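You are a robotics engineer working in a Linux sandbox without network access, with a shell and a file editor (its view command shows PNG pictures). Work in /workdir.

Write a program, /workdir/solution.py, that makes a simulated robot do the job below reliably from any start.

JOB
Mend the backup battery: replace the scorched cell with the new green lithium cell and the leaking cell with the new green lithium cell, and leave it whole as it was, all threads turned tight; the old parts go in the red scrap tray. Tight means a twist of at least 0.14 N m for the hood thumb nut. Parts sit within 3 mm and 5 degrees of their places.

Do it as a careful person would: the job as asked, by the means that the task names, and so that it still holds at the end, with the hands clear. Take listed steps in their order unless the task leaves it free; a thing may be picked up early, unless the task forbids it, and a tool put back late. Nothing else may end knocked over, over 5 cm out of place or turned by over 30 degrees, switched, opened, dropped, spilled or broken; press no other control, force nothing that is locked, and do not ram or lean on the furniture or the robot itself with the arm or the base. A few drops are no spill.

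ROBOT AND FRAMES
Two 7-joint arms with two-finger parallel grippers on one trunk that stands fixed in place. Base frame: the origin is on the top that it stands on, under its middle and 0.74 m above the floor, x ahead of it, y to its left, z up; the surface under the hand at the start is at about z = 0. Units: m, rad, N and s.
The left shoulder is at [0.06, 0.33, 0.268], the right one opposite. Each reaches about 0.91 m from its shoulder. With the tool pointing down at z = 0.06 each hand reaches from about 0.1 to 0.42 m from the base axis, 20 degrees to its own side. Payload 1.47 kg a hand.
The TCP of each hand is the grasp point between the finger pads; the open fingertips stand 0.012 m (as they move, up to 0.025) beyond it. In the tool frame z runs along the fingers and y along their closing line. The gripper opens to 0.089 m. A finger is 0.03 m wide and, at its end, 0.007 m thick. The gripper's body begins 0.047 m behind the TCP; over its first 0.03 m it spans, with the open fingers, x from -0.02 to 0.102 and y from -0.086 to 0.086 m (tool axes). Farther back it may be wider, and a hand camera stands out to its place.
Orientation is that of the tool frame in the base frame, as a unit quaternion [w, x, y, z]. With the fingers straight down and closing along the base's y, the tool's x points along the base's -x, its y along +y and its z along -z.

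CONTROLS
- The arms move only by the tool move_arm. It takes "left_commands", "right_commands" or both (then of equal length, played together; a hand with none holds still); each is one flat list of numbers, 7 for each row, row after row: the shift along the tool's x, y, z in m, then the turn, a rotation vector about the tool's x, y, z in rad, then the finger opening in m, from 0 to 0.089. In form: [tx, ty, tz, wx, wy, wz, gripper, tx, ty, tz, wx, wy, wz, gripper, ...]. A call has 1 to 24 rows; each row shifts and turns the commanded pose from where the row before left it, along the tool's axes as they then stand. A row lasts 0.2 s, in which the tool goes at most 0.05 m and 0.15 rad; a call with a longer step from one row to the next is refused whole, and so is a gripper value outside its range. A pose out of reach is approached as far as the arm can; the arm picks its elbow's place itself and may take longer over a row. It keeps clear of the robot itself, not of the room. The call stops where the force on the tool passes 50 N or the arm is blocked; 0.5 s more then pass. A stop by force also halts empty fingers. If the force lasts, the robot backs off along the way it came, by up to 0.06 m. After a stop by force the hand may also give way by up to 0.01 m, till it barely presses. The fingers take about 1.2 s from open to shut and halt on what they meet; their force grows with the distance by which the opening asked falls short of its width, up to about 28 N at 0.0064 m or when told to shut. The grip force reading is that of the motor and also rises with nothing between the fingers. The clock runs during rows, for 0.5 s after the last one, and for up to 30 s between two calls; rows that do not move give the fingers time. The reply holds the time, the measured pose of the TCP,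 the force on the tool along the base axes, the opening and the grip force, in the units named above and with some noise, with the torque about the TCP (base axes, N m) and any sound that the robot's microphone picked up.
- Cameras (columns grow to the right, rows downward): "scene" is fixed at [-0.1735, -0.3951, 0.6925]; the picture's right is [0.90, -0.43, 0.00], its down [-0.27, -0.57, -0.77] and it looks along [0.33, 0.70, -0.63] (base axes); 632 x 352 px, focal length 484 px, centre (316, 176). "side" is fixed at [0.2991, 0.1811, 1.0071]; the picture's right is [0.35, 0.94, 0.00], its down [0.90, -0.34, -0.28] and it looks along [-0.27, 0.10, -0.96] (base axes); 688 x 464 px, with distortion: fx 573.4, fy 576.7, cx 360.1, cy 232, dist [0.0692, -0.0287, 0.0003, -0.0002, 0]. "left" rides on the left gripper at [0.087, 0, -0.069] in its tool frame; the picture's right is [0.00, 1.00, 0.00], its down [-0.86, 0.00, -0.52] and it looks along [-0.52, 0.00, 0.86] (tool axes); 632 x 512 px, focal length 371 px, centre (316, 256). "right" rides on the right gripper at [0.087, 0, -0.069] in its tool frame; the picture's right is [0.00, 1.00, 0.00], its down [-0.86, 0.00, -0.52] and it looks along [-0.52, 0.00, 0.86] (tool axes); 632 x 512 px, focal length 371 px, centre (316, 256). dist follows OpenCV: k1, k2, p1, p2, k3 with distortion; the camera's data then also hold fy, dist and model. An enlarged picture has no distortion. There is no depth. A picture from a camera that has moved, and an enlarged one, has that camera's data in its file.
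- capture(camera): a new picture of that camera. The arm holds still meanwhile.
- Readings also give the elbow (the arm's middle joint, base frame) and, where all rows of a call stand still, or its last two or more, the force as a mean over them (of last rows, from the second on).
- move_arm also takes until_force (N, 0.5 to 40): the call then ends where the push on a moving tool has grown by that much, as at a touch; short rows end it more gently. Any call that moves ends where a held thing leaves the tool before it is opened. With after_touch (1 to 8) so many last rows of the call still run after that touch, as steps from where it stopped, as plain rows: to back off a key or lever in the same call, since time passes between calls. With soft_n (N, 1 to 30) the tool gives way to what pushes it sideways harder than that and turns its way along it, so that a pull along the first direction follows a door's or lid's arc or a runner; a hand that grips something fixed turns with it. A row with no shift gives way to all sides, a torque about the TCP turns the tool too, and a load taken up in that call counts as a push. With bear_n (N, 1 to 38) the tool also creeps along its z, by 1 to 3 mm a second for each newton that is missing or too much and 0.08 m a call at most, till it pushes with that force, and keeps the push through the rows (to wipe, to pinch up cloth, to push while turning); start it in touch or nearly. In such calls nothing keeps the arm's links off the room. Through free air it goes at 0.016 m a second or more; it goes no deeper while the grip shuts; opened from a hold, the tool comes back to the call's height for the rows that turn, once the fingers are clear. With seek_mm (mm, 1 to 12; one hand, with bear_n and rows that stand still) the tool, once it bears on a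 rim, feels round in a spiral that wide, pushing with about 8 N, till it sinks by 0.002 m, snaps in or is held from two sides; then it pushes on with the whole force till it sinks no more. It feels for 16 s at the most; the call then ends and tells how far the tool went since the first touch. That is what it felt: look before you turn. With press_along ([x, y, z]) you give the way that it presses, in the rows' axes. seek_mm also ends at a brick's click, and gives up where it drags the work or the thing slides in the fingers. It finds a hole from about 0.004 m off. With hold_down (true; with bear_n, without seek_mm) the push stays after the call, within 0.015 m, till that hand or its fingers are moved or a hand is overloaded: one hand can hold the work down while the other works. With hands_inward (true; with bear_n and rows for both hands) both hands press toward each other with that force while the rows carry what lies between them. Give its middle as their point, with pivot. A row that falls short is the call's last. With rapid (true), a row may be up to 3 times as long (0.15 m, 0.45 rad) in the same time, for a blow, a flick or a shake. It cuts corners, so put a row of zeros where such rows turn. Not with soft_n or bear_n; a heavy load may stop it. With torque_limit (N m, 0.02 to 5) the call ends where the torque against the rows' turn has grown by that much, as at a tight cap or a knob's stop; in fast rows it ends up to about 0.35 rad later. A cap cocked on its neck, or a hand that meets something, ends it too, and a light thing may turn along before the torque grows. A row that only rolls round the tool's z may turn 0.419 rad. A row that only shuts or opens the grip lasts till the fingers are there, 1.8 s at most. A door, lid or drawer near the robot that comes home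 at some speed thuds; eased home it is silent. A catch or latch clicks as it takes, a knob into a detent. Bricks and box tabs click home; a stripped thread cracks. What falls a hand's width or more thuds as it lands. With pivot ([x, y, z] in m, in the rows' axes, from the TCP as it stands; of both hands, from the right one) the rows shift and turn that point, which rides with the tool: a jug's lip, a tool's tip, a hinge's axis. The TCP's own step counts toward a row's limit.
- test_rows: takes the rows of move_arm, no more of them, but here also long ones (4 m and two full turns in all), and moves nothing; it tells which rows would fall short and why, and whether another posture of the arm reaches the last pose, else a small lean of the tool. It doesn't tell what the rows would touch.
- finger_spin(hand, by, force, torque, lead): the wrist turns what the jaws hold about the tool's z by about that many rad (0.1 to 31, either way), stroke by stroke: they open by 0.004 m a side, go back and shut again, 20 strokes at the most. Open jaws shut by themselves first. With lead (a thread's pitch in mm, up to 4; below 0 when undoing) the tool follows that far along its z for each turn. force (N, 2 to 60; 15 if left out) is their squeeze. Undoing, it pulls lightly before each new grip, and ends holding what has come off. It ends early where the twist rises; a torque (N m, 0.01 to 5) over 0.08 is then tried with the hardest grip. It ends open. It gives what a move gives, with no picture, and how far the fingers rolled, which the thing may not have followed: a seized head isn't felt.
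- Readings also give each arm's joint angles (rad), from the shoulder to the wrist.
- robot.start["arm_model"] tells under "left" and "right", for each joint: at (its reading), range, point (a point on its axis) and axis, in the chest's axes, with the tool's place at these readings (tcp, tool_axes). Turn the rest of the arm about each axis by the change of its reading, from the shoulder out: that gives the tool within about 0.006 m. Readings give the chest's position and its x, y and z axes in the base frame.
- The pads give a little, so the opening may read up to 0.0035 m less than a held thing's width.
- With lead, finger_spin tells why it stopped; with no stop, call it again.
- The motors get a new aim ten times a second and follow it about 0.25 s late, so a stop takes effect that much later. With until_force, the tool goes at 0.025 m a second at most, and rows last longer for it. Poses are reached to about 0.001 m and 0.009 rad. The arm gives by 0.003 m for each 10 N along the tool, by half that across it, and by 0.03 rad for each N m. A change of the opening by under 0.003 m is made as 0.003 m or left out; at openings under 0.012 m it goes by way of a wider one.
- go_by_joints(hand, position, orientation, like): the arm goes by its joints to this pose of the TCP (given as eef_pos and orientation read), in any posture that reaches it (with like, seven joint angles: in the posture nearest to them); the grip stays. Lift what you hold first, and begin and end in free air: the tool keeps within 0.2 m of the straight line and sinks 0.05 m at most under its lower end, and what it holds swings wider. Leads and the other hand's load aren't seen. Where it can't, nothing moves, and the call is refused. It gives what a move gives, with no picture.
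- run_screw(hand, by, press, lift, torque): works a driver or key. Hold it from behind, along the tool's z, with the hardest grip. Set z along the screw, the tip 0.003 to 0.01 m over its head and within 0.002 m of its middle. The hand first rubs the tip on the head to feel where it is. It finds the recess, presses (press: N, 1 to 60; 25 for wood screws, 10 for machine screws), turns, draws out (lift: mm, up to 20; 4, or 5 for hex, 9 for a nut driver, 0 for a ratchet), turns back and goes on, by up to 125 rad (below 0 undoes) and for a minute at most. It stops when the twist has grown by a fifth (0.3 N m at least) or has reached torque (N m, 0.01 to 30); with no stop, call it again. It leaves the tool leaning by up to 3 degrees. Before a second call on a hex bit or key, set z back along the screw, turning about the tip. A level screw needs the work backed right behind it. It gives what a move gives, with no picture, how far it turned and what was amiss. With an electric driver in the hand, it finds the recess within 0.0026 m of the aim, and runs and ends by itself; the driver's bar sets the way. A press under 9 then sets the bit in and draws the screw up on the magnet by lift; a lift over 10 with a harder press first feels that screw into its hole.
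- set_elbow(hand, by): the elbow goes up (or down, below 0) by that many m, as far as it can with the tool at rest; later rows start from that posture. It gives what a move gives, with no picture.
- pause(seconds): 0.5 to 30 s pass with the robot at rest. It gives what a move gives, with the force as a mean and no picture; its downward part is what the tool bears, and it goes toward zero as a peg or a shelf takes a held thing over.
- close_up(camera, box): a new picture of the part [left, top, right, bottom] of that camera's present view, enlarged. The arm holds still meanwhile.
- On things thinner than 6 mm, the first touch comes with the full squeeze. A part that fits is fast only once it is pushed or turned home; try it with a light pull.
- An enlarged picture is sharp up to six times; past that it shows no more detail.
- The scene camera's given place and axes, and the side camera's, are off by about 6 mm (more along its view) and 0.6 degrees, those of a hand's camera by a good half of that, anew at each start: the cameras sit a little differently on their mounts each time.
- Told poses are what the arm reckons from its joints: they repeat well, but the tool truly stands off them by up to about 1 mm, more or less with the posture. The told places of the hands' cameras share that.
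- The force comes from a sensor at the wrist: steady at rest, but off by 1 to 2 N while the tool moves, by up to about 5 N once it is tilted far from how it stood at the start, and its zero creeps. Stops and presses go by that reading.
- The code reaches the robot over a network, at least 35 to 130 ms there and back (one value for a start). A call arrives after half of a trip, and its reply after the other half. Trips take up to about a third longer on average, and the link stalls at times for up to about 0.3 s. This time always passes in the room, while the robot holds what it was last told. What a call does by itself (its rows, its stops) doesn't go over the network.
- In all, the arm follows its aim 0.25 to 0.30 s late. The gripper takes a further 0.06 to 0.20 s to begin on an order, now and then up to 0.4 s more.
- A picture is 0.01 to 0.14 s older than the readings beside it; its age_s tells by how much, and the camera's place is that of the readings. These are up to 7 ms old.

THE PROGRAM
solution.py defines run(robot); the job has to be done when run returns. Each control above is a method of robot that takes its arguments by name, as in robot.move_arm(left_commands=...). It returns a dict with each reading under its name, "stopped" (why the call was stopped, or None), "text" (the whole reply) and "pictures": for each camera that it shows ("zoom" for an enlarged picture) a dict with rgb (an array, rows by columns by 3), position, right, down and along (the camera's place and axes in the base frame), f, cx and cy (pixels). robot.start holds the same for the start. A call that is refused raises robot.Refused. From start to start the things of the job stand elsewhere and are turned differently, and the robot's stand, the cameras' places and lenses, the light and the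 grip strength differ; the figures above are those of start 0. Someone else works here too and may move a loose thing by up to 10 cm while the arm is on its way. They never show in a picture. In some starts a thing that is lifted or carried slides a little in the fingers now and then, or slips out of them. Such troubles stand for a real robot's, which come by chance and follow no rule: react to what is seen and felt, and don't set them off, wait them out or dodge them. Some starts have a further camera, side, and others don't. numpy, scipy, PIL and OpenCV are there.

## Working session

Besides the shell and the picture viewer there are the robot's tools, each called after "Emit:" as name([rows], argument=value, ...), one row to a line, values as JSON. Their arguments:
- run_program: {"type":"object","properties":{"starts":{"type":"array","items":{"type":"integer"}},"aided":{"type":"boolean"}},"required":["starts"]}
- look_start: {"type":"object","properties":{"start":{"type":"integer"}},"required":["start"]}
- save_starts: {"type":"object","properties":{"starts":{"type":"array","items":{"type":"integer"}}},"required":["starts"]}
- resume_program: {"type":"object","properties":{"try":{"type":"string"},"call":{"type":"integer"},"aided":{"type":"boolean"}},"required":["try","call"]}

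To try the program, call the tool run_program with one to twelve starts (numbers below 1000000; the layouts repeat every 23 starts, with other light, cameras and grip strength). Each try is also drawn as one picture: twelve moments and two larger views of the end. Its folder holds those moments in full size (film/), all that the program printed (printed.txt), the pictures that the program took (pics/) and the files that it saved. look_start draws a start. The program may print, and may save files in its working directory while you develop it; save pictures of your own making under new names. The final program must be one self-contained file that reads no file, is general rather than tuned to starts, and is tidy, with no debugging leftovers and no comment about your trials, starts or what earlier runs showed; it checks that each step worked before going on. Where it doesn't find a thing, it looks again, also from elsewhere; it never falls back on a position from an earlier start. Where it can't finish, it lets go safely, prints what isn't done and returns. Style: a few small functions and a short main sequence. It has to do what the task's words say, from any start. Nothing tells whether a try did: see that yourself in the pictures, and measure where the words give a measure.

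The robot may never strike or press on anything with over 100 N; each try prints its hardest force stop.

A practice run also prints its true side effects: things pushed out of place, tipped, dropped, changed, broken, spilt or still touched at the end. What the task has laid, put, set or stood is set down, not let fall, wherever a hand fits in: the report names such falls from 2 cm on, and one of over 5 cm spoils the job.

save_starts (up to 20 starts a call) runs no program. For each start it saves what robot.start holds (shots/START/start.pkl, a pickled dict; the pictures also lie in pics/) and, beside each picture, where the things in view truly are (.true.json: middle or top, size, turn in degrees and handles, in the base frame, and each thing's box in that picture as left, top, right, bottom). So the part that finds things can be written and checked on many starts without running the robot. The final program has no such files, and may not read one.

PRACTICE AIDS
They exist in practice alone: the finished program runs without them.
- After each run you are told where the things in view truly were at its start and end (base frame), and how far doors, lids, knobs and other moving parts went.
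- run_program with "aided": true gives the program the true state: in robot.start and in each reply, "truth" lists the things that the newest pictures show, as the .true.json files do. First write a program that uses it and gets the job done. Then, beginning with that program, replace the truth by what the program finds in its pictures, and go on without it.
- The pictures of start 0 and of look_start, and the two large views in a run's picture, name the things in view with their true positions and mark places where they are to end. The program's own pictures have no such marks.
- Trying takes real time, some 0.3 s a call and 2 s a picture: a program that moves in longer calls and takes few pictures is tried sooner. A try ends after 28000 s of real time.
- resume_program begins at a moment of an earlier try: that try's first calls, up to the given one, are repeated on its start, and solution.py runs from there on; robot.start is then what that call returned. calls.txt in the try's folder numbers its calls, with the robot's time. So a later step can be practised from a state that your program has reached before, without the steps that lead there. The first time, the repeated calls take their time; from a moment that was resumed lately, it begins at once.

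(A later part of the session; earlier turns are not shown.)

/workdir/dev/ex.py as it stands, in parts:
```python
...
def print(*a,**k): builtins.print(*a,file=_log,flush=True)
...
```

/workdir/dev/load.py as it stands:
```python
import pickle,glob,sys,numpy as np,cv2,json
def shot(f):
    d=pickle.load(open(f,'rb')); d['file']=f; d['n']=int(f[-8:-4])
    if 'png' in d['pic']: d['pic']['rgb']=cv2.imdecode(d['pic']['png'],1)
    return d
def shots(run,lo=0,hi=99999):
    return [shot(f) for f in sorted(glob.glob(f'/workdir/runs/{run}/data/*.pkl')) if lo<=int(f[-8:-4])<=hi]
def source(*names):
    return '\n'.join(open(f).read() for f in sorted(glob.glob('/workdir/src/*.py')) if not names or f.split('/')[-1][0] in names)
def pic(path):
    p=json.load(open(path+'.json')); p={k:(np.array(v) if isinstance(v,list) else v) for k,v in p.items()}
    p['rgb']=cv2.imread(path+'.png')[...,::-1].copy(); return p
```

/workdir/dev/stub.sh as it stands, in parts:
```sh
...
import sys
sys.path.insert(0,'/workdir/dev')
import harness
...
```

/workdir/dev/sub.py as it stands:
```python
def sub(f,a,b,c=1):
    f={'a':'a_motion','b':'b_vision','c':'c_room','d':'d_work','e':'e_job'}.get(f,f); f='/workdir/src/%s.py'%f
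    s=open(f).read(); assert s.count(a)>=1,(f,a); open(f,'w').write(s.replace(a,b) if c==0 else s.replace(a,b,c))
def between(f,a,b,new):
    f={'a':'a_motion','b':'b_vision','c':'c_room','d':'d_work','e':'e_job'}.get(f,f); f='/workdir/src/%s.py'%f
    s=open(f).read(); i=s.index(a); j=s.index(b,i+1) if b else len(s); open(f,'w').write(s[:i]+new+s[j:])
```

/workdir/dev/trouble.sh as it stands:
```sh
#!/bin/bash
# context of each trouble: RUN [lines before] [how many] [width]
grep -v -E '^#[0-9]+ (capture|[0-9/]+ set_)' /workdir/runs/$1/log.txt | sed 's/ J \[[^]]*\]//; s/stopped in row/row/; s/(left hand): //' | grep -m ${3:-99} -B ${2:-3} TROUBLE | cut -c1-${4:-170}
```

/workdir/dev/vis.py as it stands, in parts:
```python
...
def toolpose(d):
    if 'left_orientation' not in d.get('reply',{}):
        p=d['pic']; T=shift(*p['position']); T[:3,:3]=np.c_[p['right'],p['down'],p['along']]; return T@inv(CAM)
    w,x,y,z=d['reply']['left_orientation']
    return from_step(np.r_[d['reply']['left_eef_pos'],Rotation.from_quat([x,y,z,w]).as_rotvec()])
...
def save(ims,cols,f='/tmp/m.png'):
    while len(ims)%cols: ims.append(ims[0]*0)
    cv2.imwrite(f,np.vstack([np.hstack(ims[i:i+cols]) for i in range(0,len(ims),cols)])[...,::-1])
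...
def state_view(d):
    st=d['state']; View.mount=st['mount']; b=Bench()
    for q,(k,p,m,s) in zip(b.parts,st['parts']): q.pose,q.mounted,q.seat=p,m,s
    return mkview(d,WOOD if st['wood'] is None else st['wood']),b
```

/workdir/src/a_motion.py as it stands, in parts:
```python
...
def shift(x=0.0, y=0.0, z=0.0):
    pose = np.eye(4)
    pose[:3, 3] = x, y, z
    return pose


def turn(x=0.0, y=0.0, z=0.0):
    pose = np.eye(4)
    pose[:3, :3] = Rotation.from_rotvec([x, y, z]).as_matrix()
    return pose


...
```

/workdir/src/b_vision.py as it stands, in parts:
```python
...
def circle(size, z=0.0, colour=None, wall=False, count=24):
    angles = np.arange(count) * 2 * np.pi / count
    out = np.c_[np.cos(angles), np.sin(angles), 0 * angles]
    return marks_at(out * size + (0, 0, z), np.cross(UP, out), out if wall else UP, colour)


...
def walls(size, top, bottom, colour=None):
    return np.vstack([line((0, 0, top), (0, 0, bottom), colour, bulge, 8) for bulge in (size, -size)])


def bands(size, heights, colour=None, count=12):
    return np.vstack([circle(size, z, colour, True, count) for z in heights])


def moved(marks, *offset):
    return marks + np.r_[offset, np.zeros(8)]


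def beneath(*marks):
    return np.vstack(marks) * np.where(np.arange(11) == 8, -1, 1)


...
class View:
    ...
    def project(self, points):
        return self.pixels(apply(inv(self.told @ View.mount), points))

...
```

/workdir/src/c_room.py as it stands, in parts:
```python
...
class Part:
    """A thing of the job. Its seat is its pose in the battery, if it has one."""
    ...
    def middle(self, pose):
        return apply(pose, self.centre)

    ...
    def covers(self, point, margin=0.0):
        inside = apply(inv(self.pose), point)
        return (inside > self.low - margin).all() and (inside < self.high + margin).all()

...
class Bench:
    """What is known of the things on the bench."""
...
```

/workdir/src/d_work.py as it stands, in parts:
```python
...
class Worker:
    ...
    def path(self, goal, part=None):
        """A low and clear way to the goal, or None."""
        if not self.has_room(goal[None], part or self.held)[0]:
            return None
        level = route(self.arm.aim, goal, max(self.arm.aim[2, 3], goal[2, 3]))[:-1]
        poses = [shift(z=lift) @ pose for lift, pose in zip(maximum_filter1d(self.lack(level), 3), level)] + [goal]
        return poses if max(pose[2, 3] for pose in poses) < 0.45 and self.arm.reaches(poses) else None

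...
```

Emit:
run_program(starts=[26,35,36,47], aided=true)

```text
start 26: the program ran to its end; ended at 966 s after 643 calls; force stops 0; side effects: none; picture: runs/033_start26/film.png
truly, at the start (base frame, m): backup battery base middle [0.317, 0.258, 0.054], turned -94.0 degrees; green lithium cell middle [0.321, 0.303, 0.043], turned -94.0 degrees; green lithium cell middle [0.186, 0.469, 0.039], turned -100.0 degrees; green lithium cell middle [0.316, 0.243, 0.043], turned -94.0 degrees; green lithium cell middle [0.234, 0.374, 0.033], turned -132.0 degrees; red contact board middle [0.317, 0.258, 0.083], turned -94.0 degrees; grey battery hood middle [0.317, 0.258, 0.082], turned -94.0 degrees; hood thumb nut middle [0.323, 0.332, 0.1], turned -94.0 degrees; hood thumb nut middle [0.312, 0.184, 0.1], turned -94.0 degrees; scorched cell middle [0.319, 0.273, 0.043], turned -94.0 degrees; leaking cell middle [0.314, 0.213, 0.043], turned -94.0 degrees; red scrap tray top [0.247, 0.013, 0.004], turned 128.0 degrees; blue cloth middle [0.43, 0.525, 0.022], its own corners [[0.35, 0.564, 0.009], [0.375, 0.535, 0.001], [0.477, 0.426, 0.001], [0.423, 0.607, 0.006]], 21% lying open; battery leaflet middle [0.48, 0.21, 0.133], turned -89.0 degrees; red scrap tray middle [0.247, 0.013, 0.014], turned -52.0 degrees; new cell holder middle [0.181, 0.445, 0.01], turned -100.0 degrees
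truly, at the end (base frame, m): backup battery base middle [0.318, 0.259, 0.054], turned -94.0 degrees; green lithium cell middle [0.321, 0.304, 0.043], turned -94.0 degrees; green lithium cell middle [0.186, 0.469, 0.039], turned -100.0 degrees; green lithium cell middle [0.317, 0.244, 0.043], turned -94.0 degrees; green lithium cell middle [0.234, 0.374, 0.033], turned -132.0 degrees; red contact board middle [0.128, 0.124, 0.008], turned -116.0 degrees; grey battery hood middle [0.273, 0.531, 0.012], turned 112.0 degrees; hood thumb nut middle [0.116, 0.592, 0.007], turned -154.0 degrees; hood thumb nut middle [0.213, 0.135, 0.007], turned 60.0 degrees; scorched cell middle [0.319, 0.274, 0.043], turned -94.0 degrees; leaking cell middle [0.315, 0.214, 0.043], turned -94.0 degrees; red scrap tray top [0.247, 0.013, 0.004], turned 128.0 degrees; red scrap tray middle [0.247, 0.013, 0.014], turned -52.0 degrees; six pole terminal middle [0.188, 0.302, 0.011], turned -92.0 degrees; purple gel jar middle [0.048, -0.098, 0.023], turned -11.0 degrees; battery leaflet middle [0.48, 0.21, 0.133], turned -89.0 degrees
survey: the battery is not to be seen
take off nut: the nut has left the fingers
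take off hood: the right hand missed the hood
take off hood: the arm stopped: out of reach

start 35: the program ran to its end; ended at 1156 s after 758 calls; force stops 0; side effects: none; picture: runs/033_start35/film.png
truly, at the start (base frame, m): backup battery base middle [0.272, 0.179, 0.054], turned -110.0 degrees; green lithium cell middle [0.287, 0.221, 0.043], turned -110.0 degrees; green lithium cell middle [0.158, 0.46, 0.039], turned 12.0 degrees; green lithium cell middle [0.266, 0.165, 0.043], turned -110.0 degrees; green lithium cell middle [0.237, 0.467, 0.033], turned -37.0 degrees; red contact board middle [0.272, 0.179, 0.083], turned -110.0 degrees; grey battery hood middle [0.272, 0.179, 0.082], turned -110.0 degrees; hood thumb nut middle [0.297, 0.248, 0.1], turned -110.0 degrees; hood thumb nut middle [0.246, 0.11, 0.1], turned -110.0 degrees; scorched cell middle [0.277, 0.193, 0.043], turned -110.0 degrees; leaking cell middle [0.256, 0.137, 0.043], turned -110.0 degrees; red scrap tray top [0.224, -0.002, 0.004], turned 82.0 degrees; battery leaflet middle [0.51, 0.18, 0.133], turned -90.0 degrees; teal t-shirt middle [0.479, -0.183, 0.035], its own corners (two of the hem, then the upper outer ends) [[0.56, -0.188, 0.002], [0.484, -0.206, 0.001], [0.463, -0.085, 0.001], [0.54, -0.256, 0.003]], the middle of its top edge [0.387, -0.131, 0.002], 17% lying open; blue cloth middle [0.431, 0.525, 0.022], its own corners [[0.35, 0.564, 0.009], [0.375, 0.534, 0.001], [0.477, 0.426, 0.001], [0.423, 0.607, 0.006]], 21% lying open; red scrap tray middle [0.224, -0.002, 0.014], turned -98.0 degrees
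truly, at the end (base frame, m): 
survey: the battery is not to be seen
take off nut: the nut has left the fingers
take off nut: the nut has left the fingers
take off hood: the battery is not where it was
take off board: the right hand missed the board

start 36: the program ran to its end; ended at 1535 s after 971 calls; force stops 0; side effects: none; picture: runs/033_start36/film.png
truly, at the start (base frame, m): backup battery base middle [0.272, 0.181, 0.054], turned -53.0 degrees; green lithium cell middle [0.245, 0.217, 0.043], turned -53.0 degrees; green lithium cell middle [0.224, 0.42, 0.033], turned 68.0 degrees; green lithium cell middle [0.281, 0.169, 0.043], turned -53.0 degrees; green lithium cell middle [0.145, 0.495, 0.033], turned 104.0 degrees; red contact board middle [0.272, 0.181, 0.083], turned -53.0 degrees; grey battery hood middle [0.272, 0.181, 0.082], turned -53.0 degrees; hood thumb nut middle [0.227, 0.24, 0.1], turned -53.0 degrees; hood thumb nut middle [0.316, 0.121, 0.1], turned -53.0 degrees; scorched cell middle [0.263, 0.193, 0.043], turned -53.0 degrees; leaking cell middle [0.299, 0.145, 0.043], turned -53.0 degrees; red scrap tray top [0.189, -0.031, 0.004], turned 68.0 degrees; blue cloth middle [0.43, 0.525, 0.022], its own corners [[0.35, 0.565, 0.009], [0.375, 0.535, 0.001], [0.477, 0.426, 0.001], [0.423, 0.607, 0.006]], 21% lying open; battery leaflet middle [0.491, 0.188, 0.133], turned -92.0 degrees; new cell holder middle [0.156, 0.394, 0.01], turned -100.0 degrees; six pole terminal middle [0.188, 0.302, 0.011], turned -92.0 degrees
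truly, at the end (base frame, m): backup battery base middle [0.272, 0.182, 0.054], turned -53.0 degrees; green lithium cell middle [0.245, 0.217, 0.043], turned -53.0 degrees; green lithium cell middle [0.224, 0.42, 0.033], turned 68.0 degrees; green lithium cell middle [0.281, 0.17, 0.043], turned -53.0 degrees; green lithium cell middle [0.145, 0.495, 0.033], turned 104.0 degrees; red contact board middle [0.255, 0.104, 0.008], turned -39.0 degrees; grey battery hood middle [0.26, 0.532, 0.012], turned 127.0 degrees; hood thumb nut middle [0.182, 0.108, 0.007], turned 126.0 degrees; hood thumb nut middle [0.296, 0.291, 0.007], turned -28.0 degrees; scorched cell middle [0.263, 0.193, 0.043], turned -53.0 degrees; leaking cell middle [0.299, 0.146, 0.043], turned -53.0 degrees; red scrap tray top [0.189, -0.031, 0.004], turned 68.0 degrees; folded teal t-shirt middle [0.293, -0.411, 0.031], turned -89.0 degrees; relay box middle [0.228, -0.198, 0.013], turned -90.0 degrees; folded teal t-shirt middle [0.301, -0.406, 0.01], turned -91.0 degrees; red scrap tray middle [0.189, -0.031, 0.014], turned -112.0 degrees
survey: the battery is not to be seen
take off nut: the nut has left the fingers
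take off nut: the nut has left the fingers
take off hood: the arm stopped: out of reach
take off board: the board has left the fingers
take off board: the board is out of reach
take off board: the board is out of reach
take off board: the board is out of reach
take off board: the board is out of reach
take off board: the board is out of reach
take off board: the board is out of reach
take off board: the board is out of reach
Not done: 'take off board' and the steps after it.

start 47: the program ran to its end; ended at 629 s after 567 calls; force stops 0; side effects: none; picture: runs/033_start47/film.png
truly, at the start (base frame, m): backup battery base middle [0.28, 0.077, 0.054], turned -66.0 degrees; green lithium cell middle [0.261, 0.118, 0.043], turned -66.0 degrees; green lithium cell middle [0.235, 0.388, 0.033], turned -23.0 degrees; green lithium cell middle [0.286, 0.064, 0.043], turned -66.0 degrees; green lithium cell middle [0.182, 0.297, 0.039], turned -64.0 degrees; red contact board middle [0.28, 0.077, 0.083], turned -66.0 degrees; grey battery hood middle [0.28, 0.077, 0.082], turned -66.0 degrees; hood thumb nut middle [0.249, 0.145, 0.1], turned -66.0 degrees; hood thumb nut middle [0.31, 0.01, 0.1], turned -66.0 degrees; scorched cell middle [0.274, 0.091, 0.043], turned -66.0 degrees; leaking cell middle [0.298, 0.036, 0.043], turned -66.0 degrees; red scrap tray top [0.264, -0.127, 0.004], turned 97.0 degrees; battery leaflet middle [0.493, 0.104, 0.133], turned -89.0 degrees; blue cloth middle [0.431, 0.425, 0.022], its own corners [[0.35, 0.464, 0.009], [0.375, 0.434, 0.001], [0.477, 0.326, 0.001], [0.423, 0.507, 0.006]], 21% lying open; teal t-shirt middle [0.479, -0.283, 0.035], its own corners (two of the hem, then the upper outer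 ends) [[0.56, -0.288, 0.002], [0.484, -0.306, 0.001], [0.463, -0.185, 0.001], [0.54, -0.356, 0.003]], the middle of its top edge [0.387, -0.231, 0.002], 17% lying open; new cell holder middle [0.171, 0.319, 0.01], turned -64.0 degrees
truly, at the end (base frame, m): backup battery base middle [0.28, 0.077, 0.054], turned -66.0 degrees; green lithium cell middle [0.262, 0.118, 0.043], turned -66.0 degrees; green lithium cell middle [0.235, 0.388, 0.033], turned -23.0 degrees; green lithium cell middle [0.286, 0.063, 0.043], turned -66.0 degrees; green lithium cell middle [0.284, 0.244, 0.033], turned -86.0 degrees; red contact board middle [0.333, 0.196, 0.008], turned -88.0 degrees; grey battery hood middle [0.129, -0.068, 0.012], turned -89.0 degrees; hood thumb nut middle [0.152, 0.088, 0.007], turned 90.0 degrees; hood thumb nut middle [0.201, -0.02, 0.007], turned 142.0 degrees; scorched cell middle [0.274, 0.091, 0.043], turned -66.0 degrees; leaking cell middle [0.298, 0.036, 0.043], turned -66.0 degrees; red scrap tray top [0.264, -0.127, 0.004], turned 97.0 degrees; six pole terminal middle [0.188, 0.202, 0.011], turned -92.0 degrees; battery leaflet middle [0.493, 0.104, 0.133], turned -89.0 degrees; new cell holder middle [0.172, 0.319, 0.01], turned -64.0 degrees; blue cloth middle [0.431, 0.425, 0.022], its own corners [[0.35, 0.464, 0.009], [0.375, 0.434, 0.001], [0.477, 0.326, 0.001], [0.423, 0.507, 0.006]], 21% lying open
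survey: the views of the battery do not agree
```

```bash
cd /workdir; for s in 26 35 36 47; do echo == $s; grep -E "^find battery|^confirm battery|calibrated|survey|cwd" runs/033_start$s/log.txt | head -6 | cut -c1-260; done; head -12 runs/033_start47/log.txt | cut -c1-200
```

```text
== 26
cwd /workdir/runs/033_start26
===== survey 0 @1
find battery 0.134 (308 261 1 up1.0: 0.13) (366 269 3 up1.0: 0.09) (438 399 -3 up1.0: 0.05) (420 393 2 up1.0: 0.08) (355 267 3 up1.0: 0.03) (136 356 -0 up1.0: 0.04) (346 277 3 up1.0: 0.05) (438 399 -3 up1.0: 0.05) (361 310 2 up1.0: 0.04) (473 419 2 up1.0: 0.05
===== survey 1 @16
find battery 0.478 (318 261 -1 up1.0: 0.48) (324 261 -1 up1.0: 0.35) (314 259 -3 up1.0: 0.37) (389 370 -1 up1.0: 0.11) (388 297 -1 up1.0: 0.09) (398 329 -1 up1.0: 0.08) (386 188 -1 up1.0: 0.08) (392 365 -1 up1.0: 0.10) (386 188 -1 up1.0: 0.08) (439 253 3 up1.0
confirm battery 0.482 [0.0047 -0.2185 0.1035] [0.3183 0.2606 -0.0008] -94.140
== 35
cwd /workdir/runs/033_start35
===== survey 0 @1
find battery 0.076 (504 411 -2 up1.0: 0.08) (132 371 1 up1.0: 0.07) (146 343 -3 up1.0: 0.05) (123 450 -3 up1.0: 0.07) (9 278 -2 up1.0: 0.02) (124 358 -3 up1.0: 0.07) (146 343 -3 up1.0: 0.05) (95 296 -1 up1.0: 0.05) (104 475 -1 up1.0: 0.06) (442 369 2 up1.0: 0.
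===== survey 1 @16
find battery 0.532 (272 179 -3 up1.0: 0.53) (271 178 -3 up1.0: 0.52) (272 179 -3 up1.0: 0.53) (275 178 -3 up1.0: 0.43) (258 186 -3 up1.0: 0.21) (272 179 -3 up1.0: 0.52) (291 174 -3 up1.0: 0.20) (221 40 -3 up1.0: 0.09) (239 35 -3 up1.0: 0.10) (475 370 1 up1.0: 
confirm battery 0.541 [-0.26 0.04 -1.02] [0.2717 0.1786 -0.0040] -110.193
== 36
cwd /workdir/runs/033_start36
===== survey 0 @1
find battery 0.085 (451 378 -2 up1.0: 0.05) (456 379 -3 up1.0: 0.05) (430 370 -3 up1.0: 0.08) (147 337 2 up1.0: 0.07) (126 316 -0 up1.0: 0.06) (122 345 -2 up1.0: 0.08) (137 357 -0 up1.0: 0.09) (180 310 3 up1.0: 0.05) (124 382 -3 up1.0: 0.05) (109 357 -1 up1.0:
===== survey 1 @16
find battery 0.542 (271 181 -3 up1.0: 0.54) (267 177 -3 up1.0: 0.37) (277 186 -3 up1.0: 0.34) (270 183 -3 up1.0: 0.48) (182 299 -3 up1.0: 0.11) (271 181 -3 up1.0: 0.54) (389 113 -3 up1.0: 0.09) (273 179 -3 up1.0: 0.48) (449 232 3 up1.0: 0.03) (256 172 -3 up1.0
confirm battery 0.544 [-0.2012 -0.0643 -0.5364] [0.2711 0.1809 -0.0035] 127.053
== 47
cwd /workdir/runs/033_start47
===== survey 0 @1
find battery 0.340 (285 74 1 up1.0: 0.34) (276 70 -0 up1.0: 0.23) (197 188 -0 up1.0: 0.08) (241 68 -1 up1.0: 0.14) (284 73 -0 up1.0: 0.34) (311 -65 3 up1.0: 0.11) (254 48 3 up1.0: 0.10) (270 63 0 up1.0: 0.15) (285 75 2 up1.0: 0.33) (261 67 -0 up1.0: 0.20)
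confirm battery 0.505 [0.0000 0.0000 0.0000] [0.2846 0.0737 0.0011] -65.339
===== survey 1 @29
confirm battery 0.444 [-2.93 0.75 -1.97] [0.2817 0.0744 -0.0009] -65.583
cwd /workdir/runs/033_start47
#1 4/2 move r 15  p [0.3199, -0.4207, 0.3607] F [0.3, 0.0, 0.1] Tz -0.01 w 0.0888 J [-0.3, -0.7, -0.1, 2.2, -0.0, 1.6, -1.9] 
===== survey 0 @1
#2 5/2 move l 1  p [0.4094, 0.3423, 0.3027] F [-0.1, -0.2, 0.0] Tz -0.01 w 0.0888 J [1.2, -0.9, -0.9, 2.2, -0.6, 1.6, -2.6] 
#3 6/2 move l 1  p [0.4093, 0.342, 0.3397] F [-0.1, 0.2, -0.3] Tz 0.0 w 0.0888 J [1.2, -0.8, -0.8, 2.1, -0.6, 1.7, -2.6] 
#4 8/3 move l 8  p [0.4097, 0.3425, 0.3399] F [0.5, -0.3, 0.0] Tz 0.0 w 0.0888 J [2.0, -1.5, -0.7, 2.0, -1.1, 2.4, -3.1] 
   (1 tests failed; last: left hand would fall short: row 4, 5, 6 (row 4: the arm would meet the robot's body; short by 0.033 m and 0.052 rad; another posture of the arm reaches the last)
#7 10/4 move l 6  p [0.2854, 0.2899, 0.3399] F [0.0, 0.0, -0.1] Tz -0.01 w 0.0888 J [2.3, -1.7, -0.4, 2.2, -0.7, 2.5, -2.9] 
#8 capture
#10 13/6 move l 12  p [0.2829, 0.0566, 0.3393] F [-0.3, 0.2, -0.1] Tz 0.01 w 0.0888 J [2.9, -1.5, -0.7, 2.0, -1.0, 2.3, -3.1] 
#11 14/6 set_ l 0 {'by': 0.3} p [0.2828, 0.057, 0.3394] F [-0.1, 0.1, -0.1] Tz 0.0 w 0.0888 J [2.9, -1.5, -0.7, 2.0, -1.0, 2.3, -3.1] 
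#12 capture
```

```bash
cd /workdir; PYTHONPATH=dev python3 -c "
from sub import *
sub('a','turn(z=-0.4 * joints[6])','turn(z=0.4 * joints[6])')
sub('e','turn(z=-3.14 * np.sign(','turn(z=3.14 * np.sign(')
"; awk '/INJECT nut/,/===== take off hood/' runs/033_start26/log.txt | grep -v -E '^#[0-9]+ ([0-9/]+ (move|set_)|capture)|confirm (tray|holder|new|batt)|arrived|between' | cut -c1-170 | head -42; awk '/INJECT hood/,0' runs/033_start26/log.txt | head -16 | cut -c1-250
```

```text
INJECT nut drop (-1.0, 0.03, 0, 0)
TROUBLE the nut has left the fingers 
===== take off nut 1 @297
in seat? nut 0.063 [-2.58 5.09 1.51]
find nut 0.359 (308 399 10 up1.0: 0.31) (307 400 2 up-1.0: 0.29) (310 401 26 up1.0: 0.23) (313 185 94 up1.0: 0.35) (307 405 13 up0.0: 0.36) (448 323 112 up-1.0: 0.09) (31
   tumbled? 0.378 0.379 0.380 [-0.00 1.00 -0.02] [-0.0243 -0.0004 -0.3350]
   tumbled? 0.378 0.391 0.397 [-0.00 -1.00 0.05] [0.09 3.65 -0.48]
confirm nut 0.391 [-0.46 -8.78 -2.12] [0.3066 0.3960 0.0112] 90.108
   tumbled? 0.653 0.653 0.656 [0.04 -1.00 0.00] [-0.30 0.50 0.83]
   tumbled? 0.653 0.726 0.730 [-0.03 1.00 0.01] [0.31 -4.28 -0.50]
confirm nut 0.726 [0.37 8.63 -1.88] [0.3070 0.4046 0.0093] -88.617
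   grip nut 0.716 0.716 [0.45 0.47 -1.79]
   grip nut 0.784 0.784 [1.18 0.63 -0.83]
   lower True -0.226
confirm nut 0.726 [-0.5329 0.6961 0.5000] [0.1155 0.5927 0.0135] 1.383
===== take off nut 0 @370
confirm nut 0.681 [0.0000 0.0000 0.0000] [0.3130 0.1858 0.1075] -93.871
   grip nut 0.789 0.789 [0.75 -0.38 0.18]
   grip nut 0.768 0.768 [-0.1550 -0.4117 0.3534]
   lower True 0.587
confirm nut 0.771 [0.5638 -0.1188 0.4980] [0.2130 0.1349 0.0135] -52.296
===== take off hood 0 @483
INJECT hood flip 0
#503 751/675 move l 24  p [0.3069, 0.2669, 0.3577] F [-0.2, -0.3, -0.6] Tz -0.01 w 0.0519 J [-0.1, -0.8, 0.2, 2.3, 0.1, 1.6, 0.5] 
#504 754/676 move l 10  p [0.3002, 0.27, 0.3576] F [-0.2, -0.2, -0.6] Tz 0.0 w 0.0519 J [-0.4, -0.9, 0.4, 2.3, 0.3, 1.7, 1.4] 
#505 755/677 move l 1  p [0.3002, 0.27, 0.3585] F [-0.1, -0.2, -0.6] Tz 0.0 w 0.0519 J [-0.4, -0.9, 0.4, 2.3, 0.3, 1.7, 1.4] 
#506 capture
   grip hood 0.714 0.714 [1.13 0.14 0.18]
#507 764/684 move r 17 {'until_force': 10} p [0.4608, -0.33, 0.3879] F [1.1, 0.3, -0.4] Tz -0.05 w 0.0889 J [-0.7, -1.2, 0.7, 2.9, 2.6, 0.5, -1.9] 
#508 765/685 move r 1  p [0.4606, -0.3302, 0.3879] F [1.2, 0.1, -0.4] Tz -0.03 w 0.0889 J [-0.7, -1.2, 0.7, 2.9, 2.6, 0.5, -1.9] 
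#509 771/689 move r 24  p [0.3523, 0.0724, 0.3287] F [0.3, -0.9, -0.3] Tz -0.02 w 0.0889 J [-0.3, -0.1, 0.9, 2.0, 0.8, 1.3, -2.3] 
#510 773/690 move r 6  p [0.3879, 0.041, 0.3169] F [0.4, 0.3, -0.2] Tz 0.0 w 0.0889 J [-0.1, 0.1, 1.0, 1.7, -0.1, 1.4, -2.2] 
TROUBLE the right hand missed the hood 
===== take off hood 1 @510
#511 773/690 move l 1  p [0.3001, 0.27, 0.3583] F [0.0, -0.1, -0.7] Tz 0.0 w 0.0519 J [-0.4, -0.9, 0.4, 2.3, 0.3, 1.7, 1.4] 
#512 776/692 move l 4 {'until_force': 12} p [0.3001, 0.2702, 0.3932] F [-0.3, -0.1, -0.8] Tz 0.0 w 0.0519 J [-0.4, -0.8, 0.4, 2.2, 0.3, 1.8, 1.4] 
#513 capture
   grip hood 0.723 0.723 [1.20 0.15 0.15]
```

```bash
cd /workdir; PYTHONPATH=dev python3 -c "
from sub import *
sub('e','part, right = worker.held, Arm(worker.robot, \"right\")','part, right = worker.held, worker.right')
sub('e','''    arm = Arm(worker.robot, \"right\")
''','''    arm = worker.right
''')
sub('d','self.robot, self.arm, self.bench = robot, Arm(robot, \"left\"), Bench()','self.robot, self.arm, self.right, self.bench = robot, Arm(robot, \"left\"), Arm(robot, \"right\"), Bench()')
sub('c','other.covers(part.middle(pose), 0.003)','other.covers(part.middle(pose), 0.003 + 0.004 * part.lost)')
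"; F='^#[0-9]+ ([0-9/]+ (move|set_)|capture)|confirm (tray|holder|new|batt)|arrived|between|in seat|  grip'; awk '/INJECT nut/,/===== take off board/' runs/033_start35/log.txt | grep -v -E "$F" | cut -c1-130 | head -60; dev/trouble.sh 033_start35 5 4 150 | tail -7
```

```text
INJECT nut drop (-1.9, 0.16, 0, 0)
TROUBLE the nut has left the fingers 
===== take off nut 1 @226
find nut 0.500 (241 296 0 up-1.0: 0.50) (242 296 14 up1.0: 0.47) (240 295 8 up0.0: 0.39) (246 109 98 up1.0: 0.00) (244 295 25 up1.
   tumbled? 0.500 0.500 0.502 [-0.01 -0.03 -1.00] [-0.0580 -0.0998 -0.0035]
   tumbled? 0.500 0.513 0.515 [0.03 0.02 1.00] [-0.18 -0.17 -3.85]
confirm nut 0.513 [-0.08 0.02 9.10] [0.2412 0.2962 0.0093] 94.208
   (4 tests failed; last: left hand would fall short: row 13 (row 13: the arm would meet the robot's body; short by 0.022 m and 0.
   (1 tests failed; last: left hand would fall short: row 2 (row 2: the arm would meet the robot's body; short by 0.029 m and 0.0 
   tumbled? 0.644 0.644 0.662 [0.03 0.02 1.00] [-0.4342 -0.3983 -0.2855]
   tumbled? 0.644 0.681 0.700 [-0.04 -0.02 -1.00] [-0.45 -0.46 3.67]
confirm nut 0.681 [0.12 -0.90 -9.30] [0.2413 0.2953 0.0000] -85.792
   lower True -1.648
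confirm nut 0.487 [7.24 0.76 -0.45] [0.2262 0.5697 0.0105] -173.565
   tumbled? 0.371 0.448 0.555 [0.42 -0.58 0.70] [-0.77 8.18 -6.43]
   tumbled? 0.555 0.502 0.623 [-0.03 0.03 -1.00] [1.38 -1.39 4.38]
confirm nut 0.623 [2.79 -0.21 -10.54] [0.2290 0.5695 0.0000] -25.339
   lower True 0.048
confirm nut 0.715 [0.1748 -0.4939 0.5000] [0.2362 0.6037 0.0005] -55.302
   tumbled? 0.704 0.704 0.717 [-0.02 -0.02 -1.00] [-0.0423 -0.1156 0.4293]
   tumbled? 0.704 0.716 0.734 [0.02 0.01 1.00] [-0.10 -0.10 -2.50]
confirm nut 0.716 [-0.09 0.64 12.14] [0.2361 0.6043 0.0126] 124.698
   SLID
   lower True -3.011
confirm nut 0.697 [1.00 -0.11 -0.50] [0.2374 0.5799 0.0125] -152.718
===== take off nut 0 @376
confirm nut 0.527 [0.1608 0.0837 0.1006] [0.2471 0.1094 0.1075] -110.054
TROUBLE the nut has left the fingers 
===== take off nut 1 @473
#480 753/717 go_b l 0 {'position': [0.25, 0.45, 0.38]} p [0.2499, 0.4503, 0.38] F [0.2, -0.1, -0.9] Tz 0.01 w 0.0889 J [-0.6, -0.8
   tumbled? 0.481 0.488 0.492 [0.05 -0.04 1.00] [-0.51 0.62 -0.81]
   tumbled? 0.481 0.474 0.474 [-0.01 0.01 -1.00] [-0.16 0.46 3.16]
confirm nut 0.481 [-1.70 -1.41 -2.00] [0.2357 0.5785 0.0105] -152.718
confirm nut 0.568 [0.2304 0.0328 0.0443] [0.2475 0.1081 0.1121] -108.502
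   lower True 0.100
confirm nut 0.762 [1.39 -2.35 0.50] [0.3340 0.0733 0.0135] -49.695
===== take off hood 0 @566
TROUBLE the battery is not where it was 
===== take off hood 1 @574
   tumbled? 0.505 0.505 0.507 [0.05 0.02 1.00] [-0.3073 -0.1645 0.1373]
   tumbled? 0.505 0.487 0.488 [-0.04 -0.02 -1.00] [-0.20 -0.04 4.23]
confirm nut 0.505 [-0.08 0.80 -1.20] [0.2356 0.5793 0.0093] -152.718
   tumbled? 0.676 0.676 0.679 [0.05 -0.04 1.00] [-0.3699 0.3095 -0.0874]
   tumbled? 0.676 0.598 0.602 [-0.05 0.05 -1.00] [-0.24 0.18 3.62]
confirm nut 0.676 [0.0598 0.6345 0.1720] [0.3341 0.0739 0.0137] -49.695
find battery 0.529 (179 130 0 up1.0: 0.53) (189 126 0 up1.0: 0.36) (173 132 -0 up1.0: 0.39) (179 130 0 up1.0: 0.53) (207 120 1 up1
   tumbled? 0.530 0.450 0.458 [0.03 0.09 1.00] [0.67 2.85 -5.40]
   tumbled? 0.530 0.030 0.064 [-0.26 0.60 -0.76] [-1.55 6.31 -4.97]
   tumbled? 0.497 0.412 0.418 [0.03 0.06 1.00] [3.89 1.41 -4.51]
   tumbled? 0.497 0.030 0.030 [-0.00 -0.00 -1.00] [0.0000 0.0000 0.0000]
confirm hood 0.717 [-0.4405 -0.0031 0.1612] [0.1782 0.1294 0.0943] -18.377
   lower True 0.104
confirm hood 0.828 [-0.0350 -0.3921 0.5000] [0.2964 0.2187 0.0235] -41.053
===== take off board 0 @644
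--
===== take off hood 0 @566
#568 869/804 move l 1  p [0.3324, 0.0757, 0.0672] F [0.5, 0.2, -1.2] Tz 0.02 w 0.0677 
#570 872/805 move l 11  p [0.2241, 0.1932, 0.1392] F [0.7, 0.2, -1.1] Tz 0.02 w 0.0677 
#573 874/807 move l 6  p [0.3184, 0.1621, 0.1394] F [0.5, 0.4, -0.9] Tz 0.01 w 0.0677 
confirm battery 0.186 [-6.16 0.32 -0.08] [0.2646 0.1786 -0.0000] -103.062
TROUBLE the battery is not where it was 
```

```bash
cd /workdir; F='^#[0-9]+ ([0-9/]+ (move|set_)|capture)|confirm (tray|holder|new|batt)|arrived|between|in seat|  grip'; awk '/INJECT nut/,/===== take off board 3/' runs/033_start36/log.txt | grep -v -E "$F" | cut -c1-150 | head -64
```

```text
INJECT nut drop (0.4, 0.12, 0, 0)
TROUBLE the nut has left the fingers 
===== take off nut 1 @222
find nut 0.588 (302 -20 10 up1.0: 0.59) (226 240 98 up1.0: 0.00) (302 -20 0 up-1.0: 0.58) (302 -20 0 up-1.0: 0.58) (229 239 109 up0.0: 0.00) (314 -17 
   tumbled? 0.590 0.590 0.593 [0.03 0.01 1.00] [-0.2153 -0.0518 -0.0143]
   tumbled? 0.590 0.578 0.580 [-0.02 -0.00 -1.00] [-0.13 -0.06 3.55]
confirm nut 0.590 [0.0385 -0.0849 -0.3607] [0.3025 -0.0200 0.0096] 34.583
   tumbled? 0.687 0.687 0.704 [0.03 -0.02 1.00] [-0.2283 0.2140 -0.0344]
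   tumbled? 0.687 0.720 0.734 [-0.03 0.01 -1.00] [-0.16 0.19 3.99]
confirm nut 0.720 [0.04 -0.28 -9.87] [0.3025 -0.0203 -0.0002] -145.417
   lower True -0.535
confirm nut 0.723 [-1.16 -0.32 0.49] [0.2592 0.0640 0.0005] -130.553
   tumbled? 0.769 0.769 0.775 [-0.03 0.01 -1.00] [-0.1805 0.1516 -0.2426]
   tumbled? 0.769 0.713 0.726 [0.05 0.01 1.00] [-0.06 -0.28 -3.38]
confirm nut 0.769 [1.17 0.02 1.66] [0.2603 0.0640 0.0022] -130.553
   lower True -1.865
confirm nut 0.749 [-1.40 -0.32 0.21] [0.3318 0.3336 0.0112] -83.202
   (2 tests failed; last: left hand would fall short: row 4, 5, 6, 7 (row 4: the arm would meet the robot's body; short by 0.018 m and 0.157 rad; anot
   tumbled? 0.699 0.699 0.701 [0.15 -0.99 -0.01] [-0.0454 -0.0259 0.1534]
   tumbled? 0.699 0.620 0.623 [-0.16 0.99 0.02] [0.57 -4.02 0.23]
confirm nut 0.699 [0.32 -1.53 -0.93] [0.3321 0.3321 0.0103] -81.311
   lower True -0.711
confirm nut 0.731 [-0.70 1.83 0.47] [0.3306 0.3357 0.0115] 98.506
   tumbled? 0.622 0.622 0.657 [-0.14 0.99 -0.06] [0.0673 -0.3571 0.2992]
   tumbled? 0.622 0.636 0.661 [0.13 -0.99 0.06] [-0.43 3.58 -0.20]
confirm nut 0.636 [1.74 -10.84 -1.07] [0.3323 0.3248 0.0104] -82.964
TROUBLE the nut has left the fingers 
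===== take off nut 2 @387
find nut 0.532 (271 297 0 up-1.0: 0.53) (271 297 14 up1.0: 0.48) (224 237 109 up0.0: 0.00) (270 296 8 up0.0: 0.38) (224 238 93 up0.0: 0.00) (275 295 8
   tumbled? 0.532 0.532 0.537 [0.04 0.06 -1.00] [0.2748 0.2432 0.2587]
   tumbled? 0.532 0.542 0.552 [-0.04 -0.14 0.99] [0.31 0.78 -3.46]
confirm nut 0.532 [0.0406 -0.0162 -0.0034] [0.2711 0.2970 0.0004] -79.875
   tumbled? 0.748 0.749 0.753 [-0.00 -0.01 -1.00] [-0.0192 0.0230 0.2237]
   tumbled? 0.748 0.766 0.776 [0.00 0.14 0.99] [-0.01 -0.75 -3.46]
confirm nut 0.766 [0.03 -0.69 11.87] [0.2711 0.2963 0.0122] 100.125
   SLID
   lower True -3.439
confirm nut 0.697 [0.98 0.72 -0.50] [0.2971 0.2923 0.0125] 40.133
===== take off nut 0 @463
confirm nut 0.709 [0.1323 0.1123 0.1832] [0.2273 0.2408 0.1076] 127.011
   lower True 0.659
confirm nut 0.768 [-0.2067 -0.0080 0.4864] [0.1877 0.1115 0.0135] 129.595
===== take off hood 0 @575
confirm hood 0.740 [-0.0236 -0.0260 0.1495] [0.2712 0.1817 0.0947] 127.101
INJECT hood drop (0.6, 0.1, 0, 0)
TROUBLE the arm stopped: out of reach 
===== take off hood 1 @597
   lower True 0.845
confirm hood 0.836 [-0.07 0.85 0.43] [0.2725 0.5452 0.0234] -120.392
confirm hood 0.740 [-0.3419 -0.1939 0.1398] [0.2722 0.5450 0.0236] -120.425
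   tumbled? 0.597 0.606 0.608 [0.02 -0.03 1.00] [-0.21 0.19 -0.81]
   tumbled? 0.597 0.591 0.593 [-0.01 0.01 -1.00] [-0.13 0.06 2.98]
confirm nut 0.597 [-1.68 -1.12 -2.00] [0.2955 0.2912 0.0105] 40.133
   tumbled? 0.680 0.680 0.697 [0.10 -0.00 0.99] [-0.74 0.03 0.08]
   tumbled? 0.680 0.598 0.611 [-0.10 0.00 -1.00] [-0.34 0.01 3.79]
confirm nut 0.680 [-0.75 0.79 -0.27] [0.1869 0.1123 0.0132] 129.595
confirm hood 0.827 [0.1037 -0.1122 -0.2559] [0.2723 0.5449 0.0233] -120.377
   lower True 0.219
confirm hood 0.842 [-0.3811 0.6538 0.0569] [0.2592 0.5328 0.0231] -53.055
===== take off board 0 @681
confirm board 0.585 [0.4131 0.1759 0.5437] [0.2714 0.1818 0.0772] 127.136
INJECT board drop (-0.6, 0.1, 0, 0)
TROUBLE the board has left the fingers 
===== take off board 1 @707
```

```bash
cd /workdir/dev; cat > /tmp/n2.py <<'EOF'
import sys; sys.path.insert(0,'/workdir/dev')
from vis import *
ims=[]; 
for run,lo,hi in (('033_start35',262,376),('033_start36',255,463)):
    for d in shots(run,lo,hi):
        v,b=state_view(d); T=toolpose(d)
        if T[2,3]>0.2: continue
        c=[np.array(t['centre']) for t in d['truth'] if 'nut' in t['name'] and 'centre' in t]; c=[p for p in c if norm(p-T[:3,3])<0.12 and (p[2]<0.09 or d['state']['held'])]
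        if not c: continue
        px=v.project(min(c,key=lambda p:norm(p-T[:3,3]))); im=cv2.getRectSubPix(v.rgb,(128,128),tuple(map(float,px))); cv2.putText(im,'%s %d%s'%(run[-2:],d['n'],' H' if d['state']['held'] else ''),(2,12),0,0.42,(255,255,255)); ims.append(im)
save(ims,11); print(len(ims))
EOF
python3 /tmp/n2.py
```

```text
44
```

View /tmp/m.png

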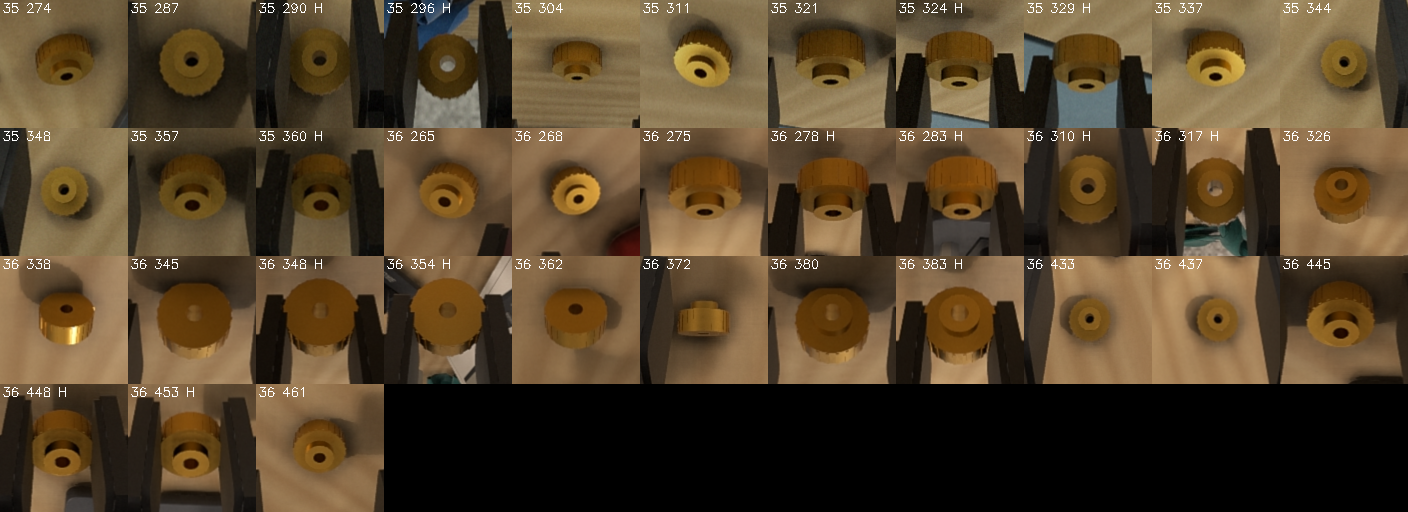

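```bash
cd /workdir/dev; cat > /tmp/n3.py <<'EOF'
import sys; sys.path.insert(0,'/workdir/dev')
from vis import *
def model(hole,top,wall,collar,face,col):
    return np.vstack([circle(0.0109, count=top), circle(0.0024, count=hole), circle(0.007, colour="brass", count=12),
                 bands(0.0109, [0, -0.009], count=wall), bands(0.0105, [-0.0045], "brass"), walls(0.0109, 0, -0.009),
                 beneath(circle(0.0109, -0.009, count=face), circle(0.0058, -0.013,count=collar), circle(0.0024, -0.013, count=hole),
                         circle(0.0085, -0.009, "brass", count=12))]+([circle(0.001,0,'not brass',count=col),beneath(circle(0.001,-0.013,'not brass',count=col))] if col else []))
M={'now':model(12,32,24,24,32,0),'hole32':model(32,32,24,24,32,0),'h32c12':model(32,32,24,12,32,0),'h24c12w12':model(24,32,12,12,32,0),'h32c8t24':model(32,24,24,8,24,0)}
sets=[('033_start35',260,275,'F'),('033_start35',303,312,'F'),('033_start35',343,349,'F'),('033_start36',260,269,'F'),('033_start36',292,305,'F'),('033_start36',432,438,'F'),('033_start36',333,339,'S'),('033_start36',363,373,'S'),('033_start26',330,348,'S'),('030_start7',0,0,'U'),('030_start19',0,0,'U'),('030_start20',0,0,'U')]
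n=Part('nut')
for run,lo,hi,lab in sets:
    S=shots(run,lo,hi) if hi else [d for d in shots(run) if d['tag']=='mount nut'][:2]
    S=[d for d in S if toolpose(d)[2,3]<0.2][-2:]; vs=[state_view(d)[0] for d in S]; T=toolpose(S[-1])
    c=min([np.array(t['centre']) for d in S for t in d['truth'] if 'nut' in t['name'] and 'centre' in t and t['centre'][2]<0.05],key=lambda p:norm(p-T[:3,3]))
    row=[]
    for name,m in M.items():
        mm=moved(m,*-n.centre)
        if lab=='S':
            a=max((fit(mm,vs,shift(*c[:2],0.0109)@turn(z=k*np.pi/4)@turn(y=np.pi/2),(0.001,0.005,0.005,0.4,0,0),400) for k in range(8)),key=lambda r:r[1]); b=fit(mm,vs,a[0]@turn(y=np.pi),(0.001,0.006,0.006,0.2,0,0),600)
            row.append('%.2f/%.2f     '%(a[1],b[1])); continue
        g=shift(*c[:2],0.0065); right,wrong=(g@turn(x=np.pi),g) if lab=='F' else (g,g@turn(x=np.pi))
        row.append('%.2f/%.2f/%.2f'%(fit(mm,vs,right,(0.004,0.004,0.001,0,0,0))[1],fit(mm,vs,wrong,(0.004,0.004,0.001,0,0,0))[1],fit(mm,vs,wrong,(0.004,0.004,0.008,0,0,0))[1]))
    print(run[-7:],lab,len(vs),*row,sep='  ')
EOF
python3 /tmp/n3.py
```

```text
start35  F  1  0.68/0.63/0.64  0.71/0.60/0.60  0.72/0.60/0.60  0.71/0.60/0.60  0.73/0.61/0.61
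start35  F  2  0.66/0.52/0.64  0.68/0.53/0.60  0.69/0.53/0.61  0.68/0.53/0.60  0.69/0.54/0.59
start35  F  2  0.70/0.71/0.71  0.72/0.73/0.73  0.73/0.73/0.73  0.72/0.73/0.73  0.73/0.74/0.74
start36  F  2  0.73/0.60/0.69  0.74/0.65/0.65  0.76/0.65/0.65  0.75/0.65/0.65  0.77/0.67/0.67Traceback (most recent call last):
  File "/tmp/n3.py", line 14, in <module>
    c=min([np.array(t['centre']) for d in S for t in d['truth'] if 'nut' in t['name'] and 'centre' in t and t['centre'][2]<0.05],key=lambda p:norm(p-T[:3,3]))
ValueError: min() iterable argument is empty
```

```bash
cd /workdir/dev; sed -i "s/S=\[d for d in S if toolpose(d)\[2,3\]<0.2\]\[-2:\]; vs=/S=[d for d in S if toolpose(d)[2,3]<0.2][-2:]; vs=/; s/sets=\[.*/sets=[('033_start36',432,438,'F'),('033_start36',325,339,'S'),('033_start36',363,373,'S'),('033_start26',330,348,'S'),('030_start7',0,0,'U'),('030_start19',0,0,'U'),('030_start20',0,0,'U')]/; s/c=min(\[np.array(t\['centre'\]) for d in S for t in d\['truth'\] if 'nut' in t\['name'\] and 'centre' in t and t\['centre'\]\[2\]<0.05\],key/c=min([q.middle(q.pose) for q in state_view(S[-1])[1].nuts if q.pose is not None],key/" /tmp/n3.py; python3 /tmp/n3.py; F='^#[0-9]+ ([0-9/]+ (move|set_)|capture)|confirm (tray|holder|new|batt|nut|hood)|arrived|between|in seat|  grip'; awk '/INJECT board/,/===== take off board 3/' ../runs/033_start36/log.txt | grep -v -E "$F" | cut -c1-190 | grep -A4 -E "find board|TROUB" | head -16
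```

```text
start36  F  2  0.07/0.07/0.07  0.07/0.07/0.07  0.07/0.07/0.07  0.07/0.07/0.07  0.07/0.07/0.07
start36  S  2  0.70/0.62       0.72/0.60       0.72/0.61       0.72/0.61       0.73/0.61     
start36  S  2  0.64/0.62       0.64/0.61       0.64/0.62       0.65/0.63       0.64/0.62     
start26  S  2  0.72/0.65       0.73/0.63       0.73/0.64       0.74/0.65       0.74/0.64     
_start7  U  2  0.75/0.54/0.63  0.77/0.57/0.59  0.77/0.60/0.61  0.77/0.57/0.61  0.77/0.62/0.62
start19  U  2  0.75/0.56/0.63  0.77/0.57/0.58  0.77/0.59/0.60  0.77/0.57/0.61  0.77/0.61/0.61
start20  U  2  0.77/0.52/0.63  0.78/0.57/0.59  0.78/0.60/0.61  0.78/0.58/0.62  0.78/0.62/0.62
TROUBLE the board has left the fingers 
===== take off board 1 @707
   tumbled? 0.630 0.630 0.634 [0.07 -0.03 1.00] [-0.3986 0.0854 0.4745]
   tumbled? 0.630 0.616 0.617 [-0.01 0.01 -1.00] [-0.12 0.10 4.05]
   tumbled? 0.674 0.674 0.690 [0.12 0.01 0.99] [-0.6596 0.0149 0.2319]
--
find board 0.584 (254 104 1 up1.0: 0.58) (159 -53 5 up1.0: 0.32) (185 11 18 up-1.0: 0.30) (193 -10 1 up1.0: 0.35) (190 -16 0 up1.0: 0.36) (217 -1 18 up-1.0: 0.30) (176 -11 4 up1.0: 0.32) (19
   tumbled? 0.584 0.584 0.584 [0.00 0.00 1.00] [-0.0331 0.0001 0.0097]
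   tumbled? 0.584 0.446 0.446 [-0.00 0.00 -1.00] [-0.15 0.12 -13.36]
confirm board 0.584 [0.0061 -0.0052 0.0049] [0.2541 0.1044 0.0009] 140.590
TROUBLE the board is out of reach 
===== take off board 2 @746
   tumbled? 0.576 0.576 0.576 [0.01 0.01 1.00] [-0.0768 0.1154 -0.2004]
   tumbled? 0.576 0.443 0.443 [-0.00 0.00 -1.00] [-0.20 0.27 -13.54]
confirm board 0.576 [-0.1371 -0.0874 0.0527] [0.2539 0.1044 0.0010] 140.608
--
```

```bash
cd /workdir/dev; cat > /tmp/v2.py <<'EOF'
import sys; sys.path.insert(0,'/workdir/dev')
from vis import *
S=shots('033_start36',707,760); P=np.array([0.255,0.104,0.008]); ims=[]
for d in S:
    v,b=state_view(d); px=v.project(P)
    if (abs(px-(316,230))<(200,170)).all(): ims.append(cv2.resize(cv2.getRectSubPix(v.rgb,(220,160),tuple(map(float,px))),None,fx=2,fy=2,interpolation=cv2.INTER_CUBIC))
save(ims[:3],3)
EOF
python3 /tmp/v2.py
```

```text
(no output)
```

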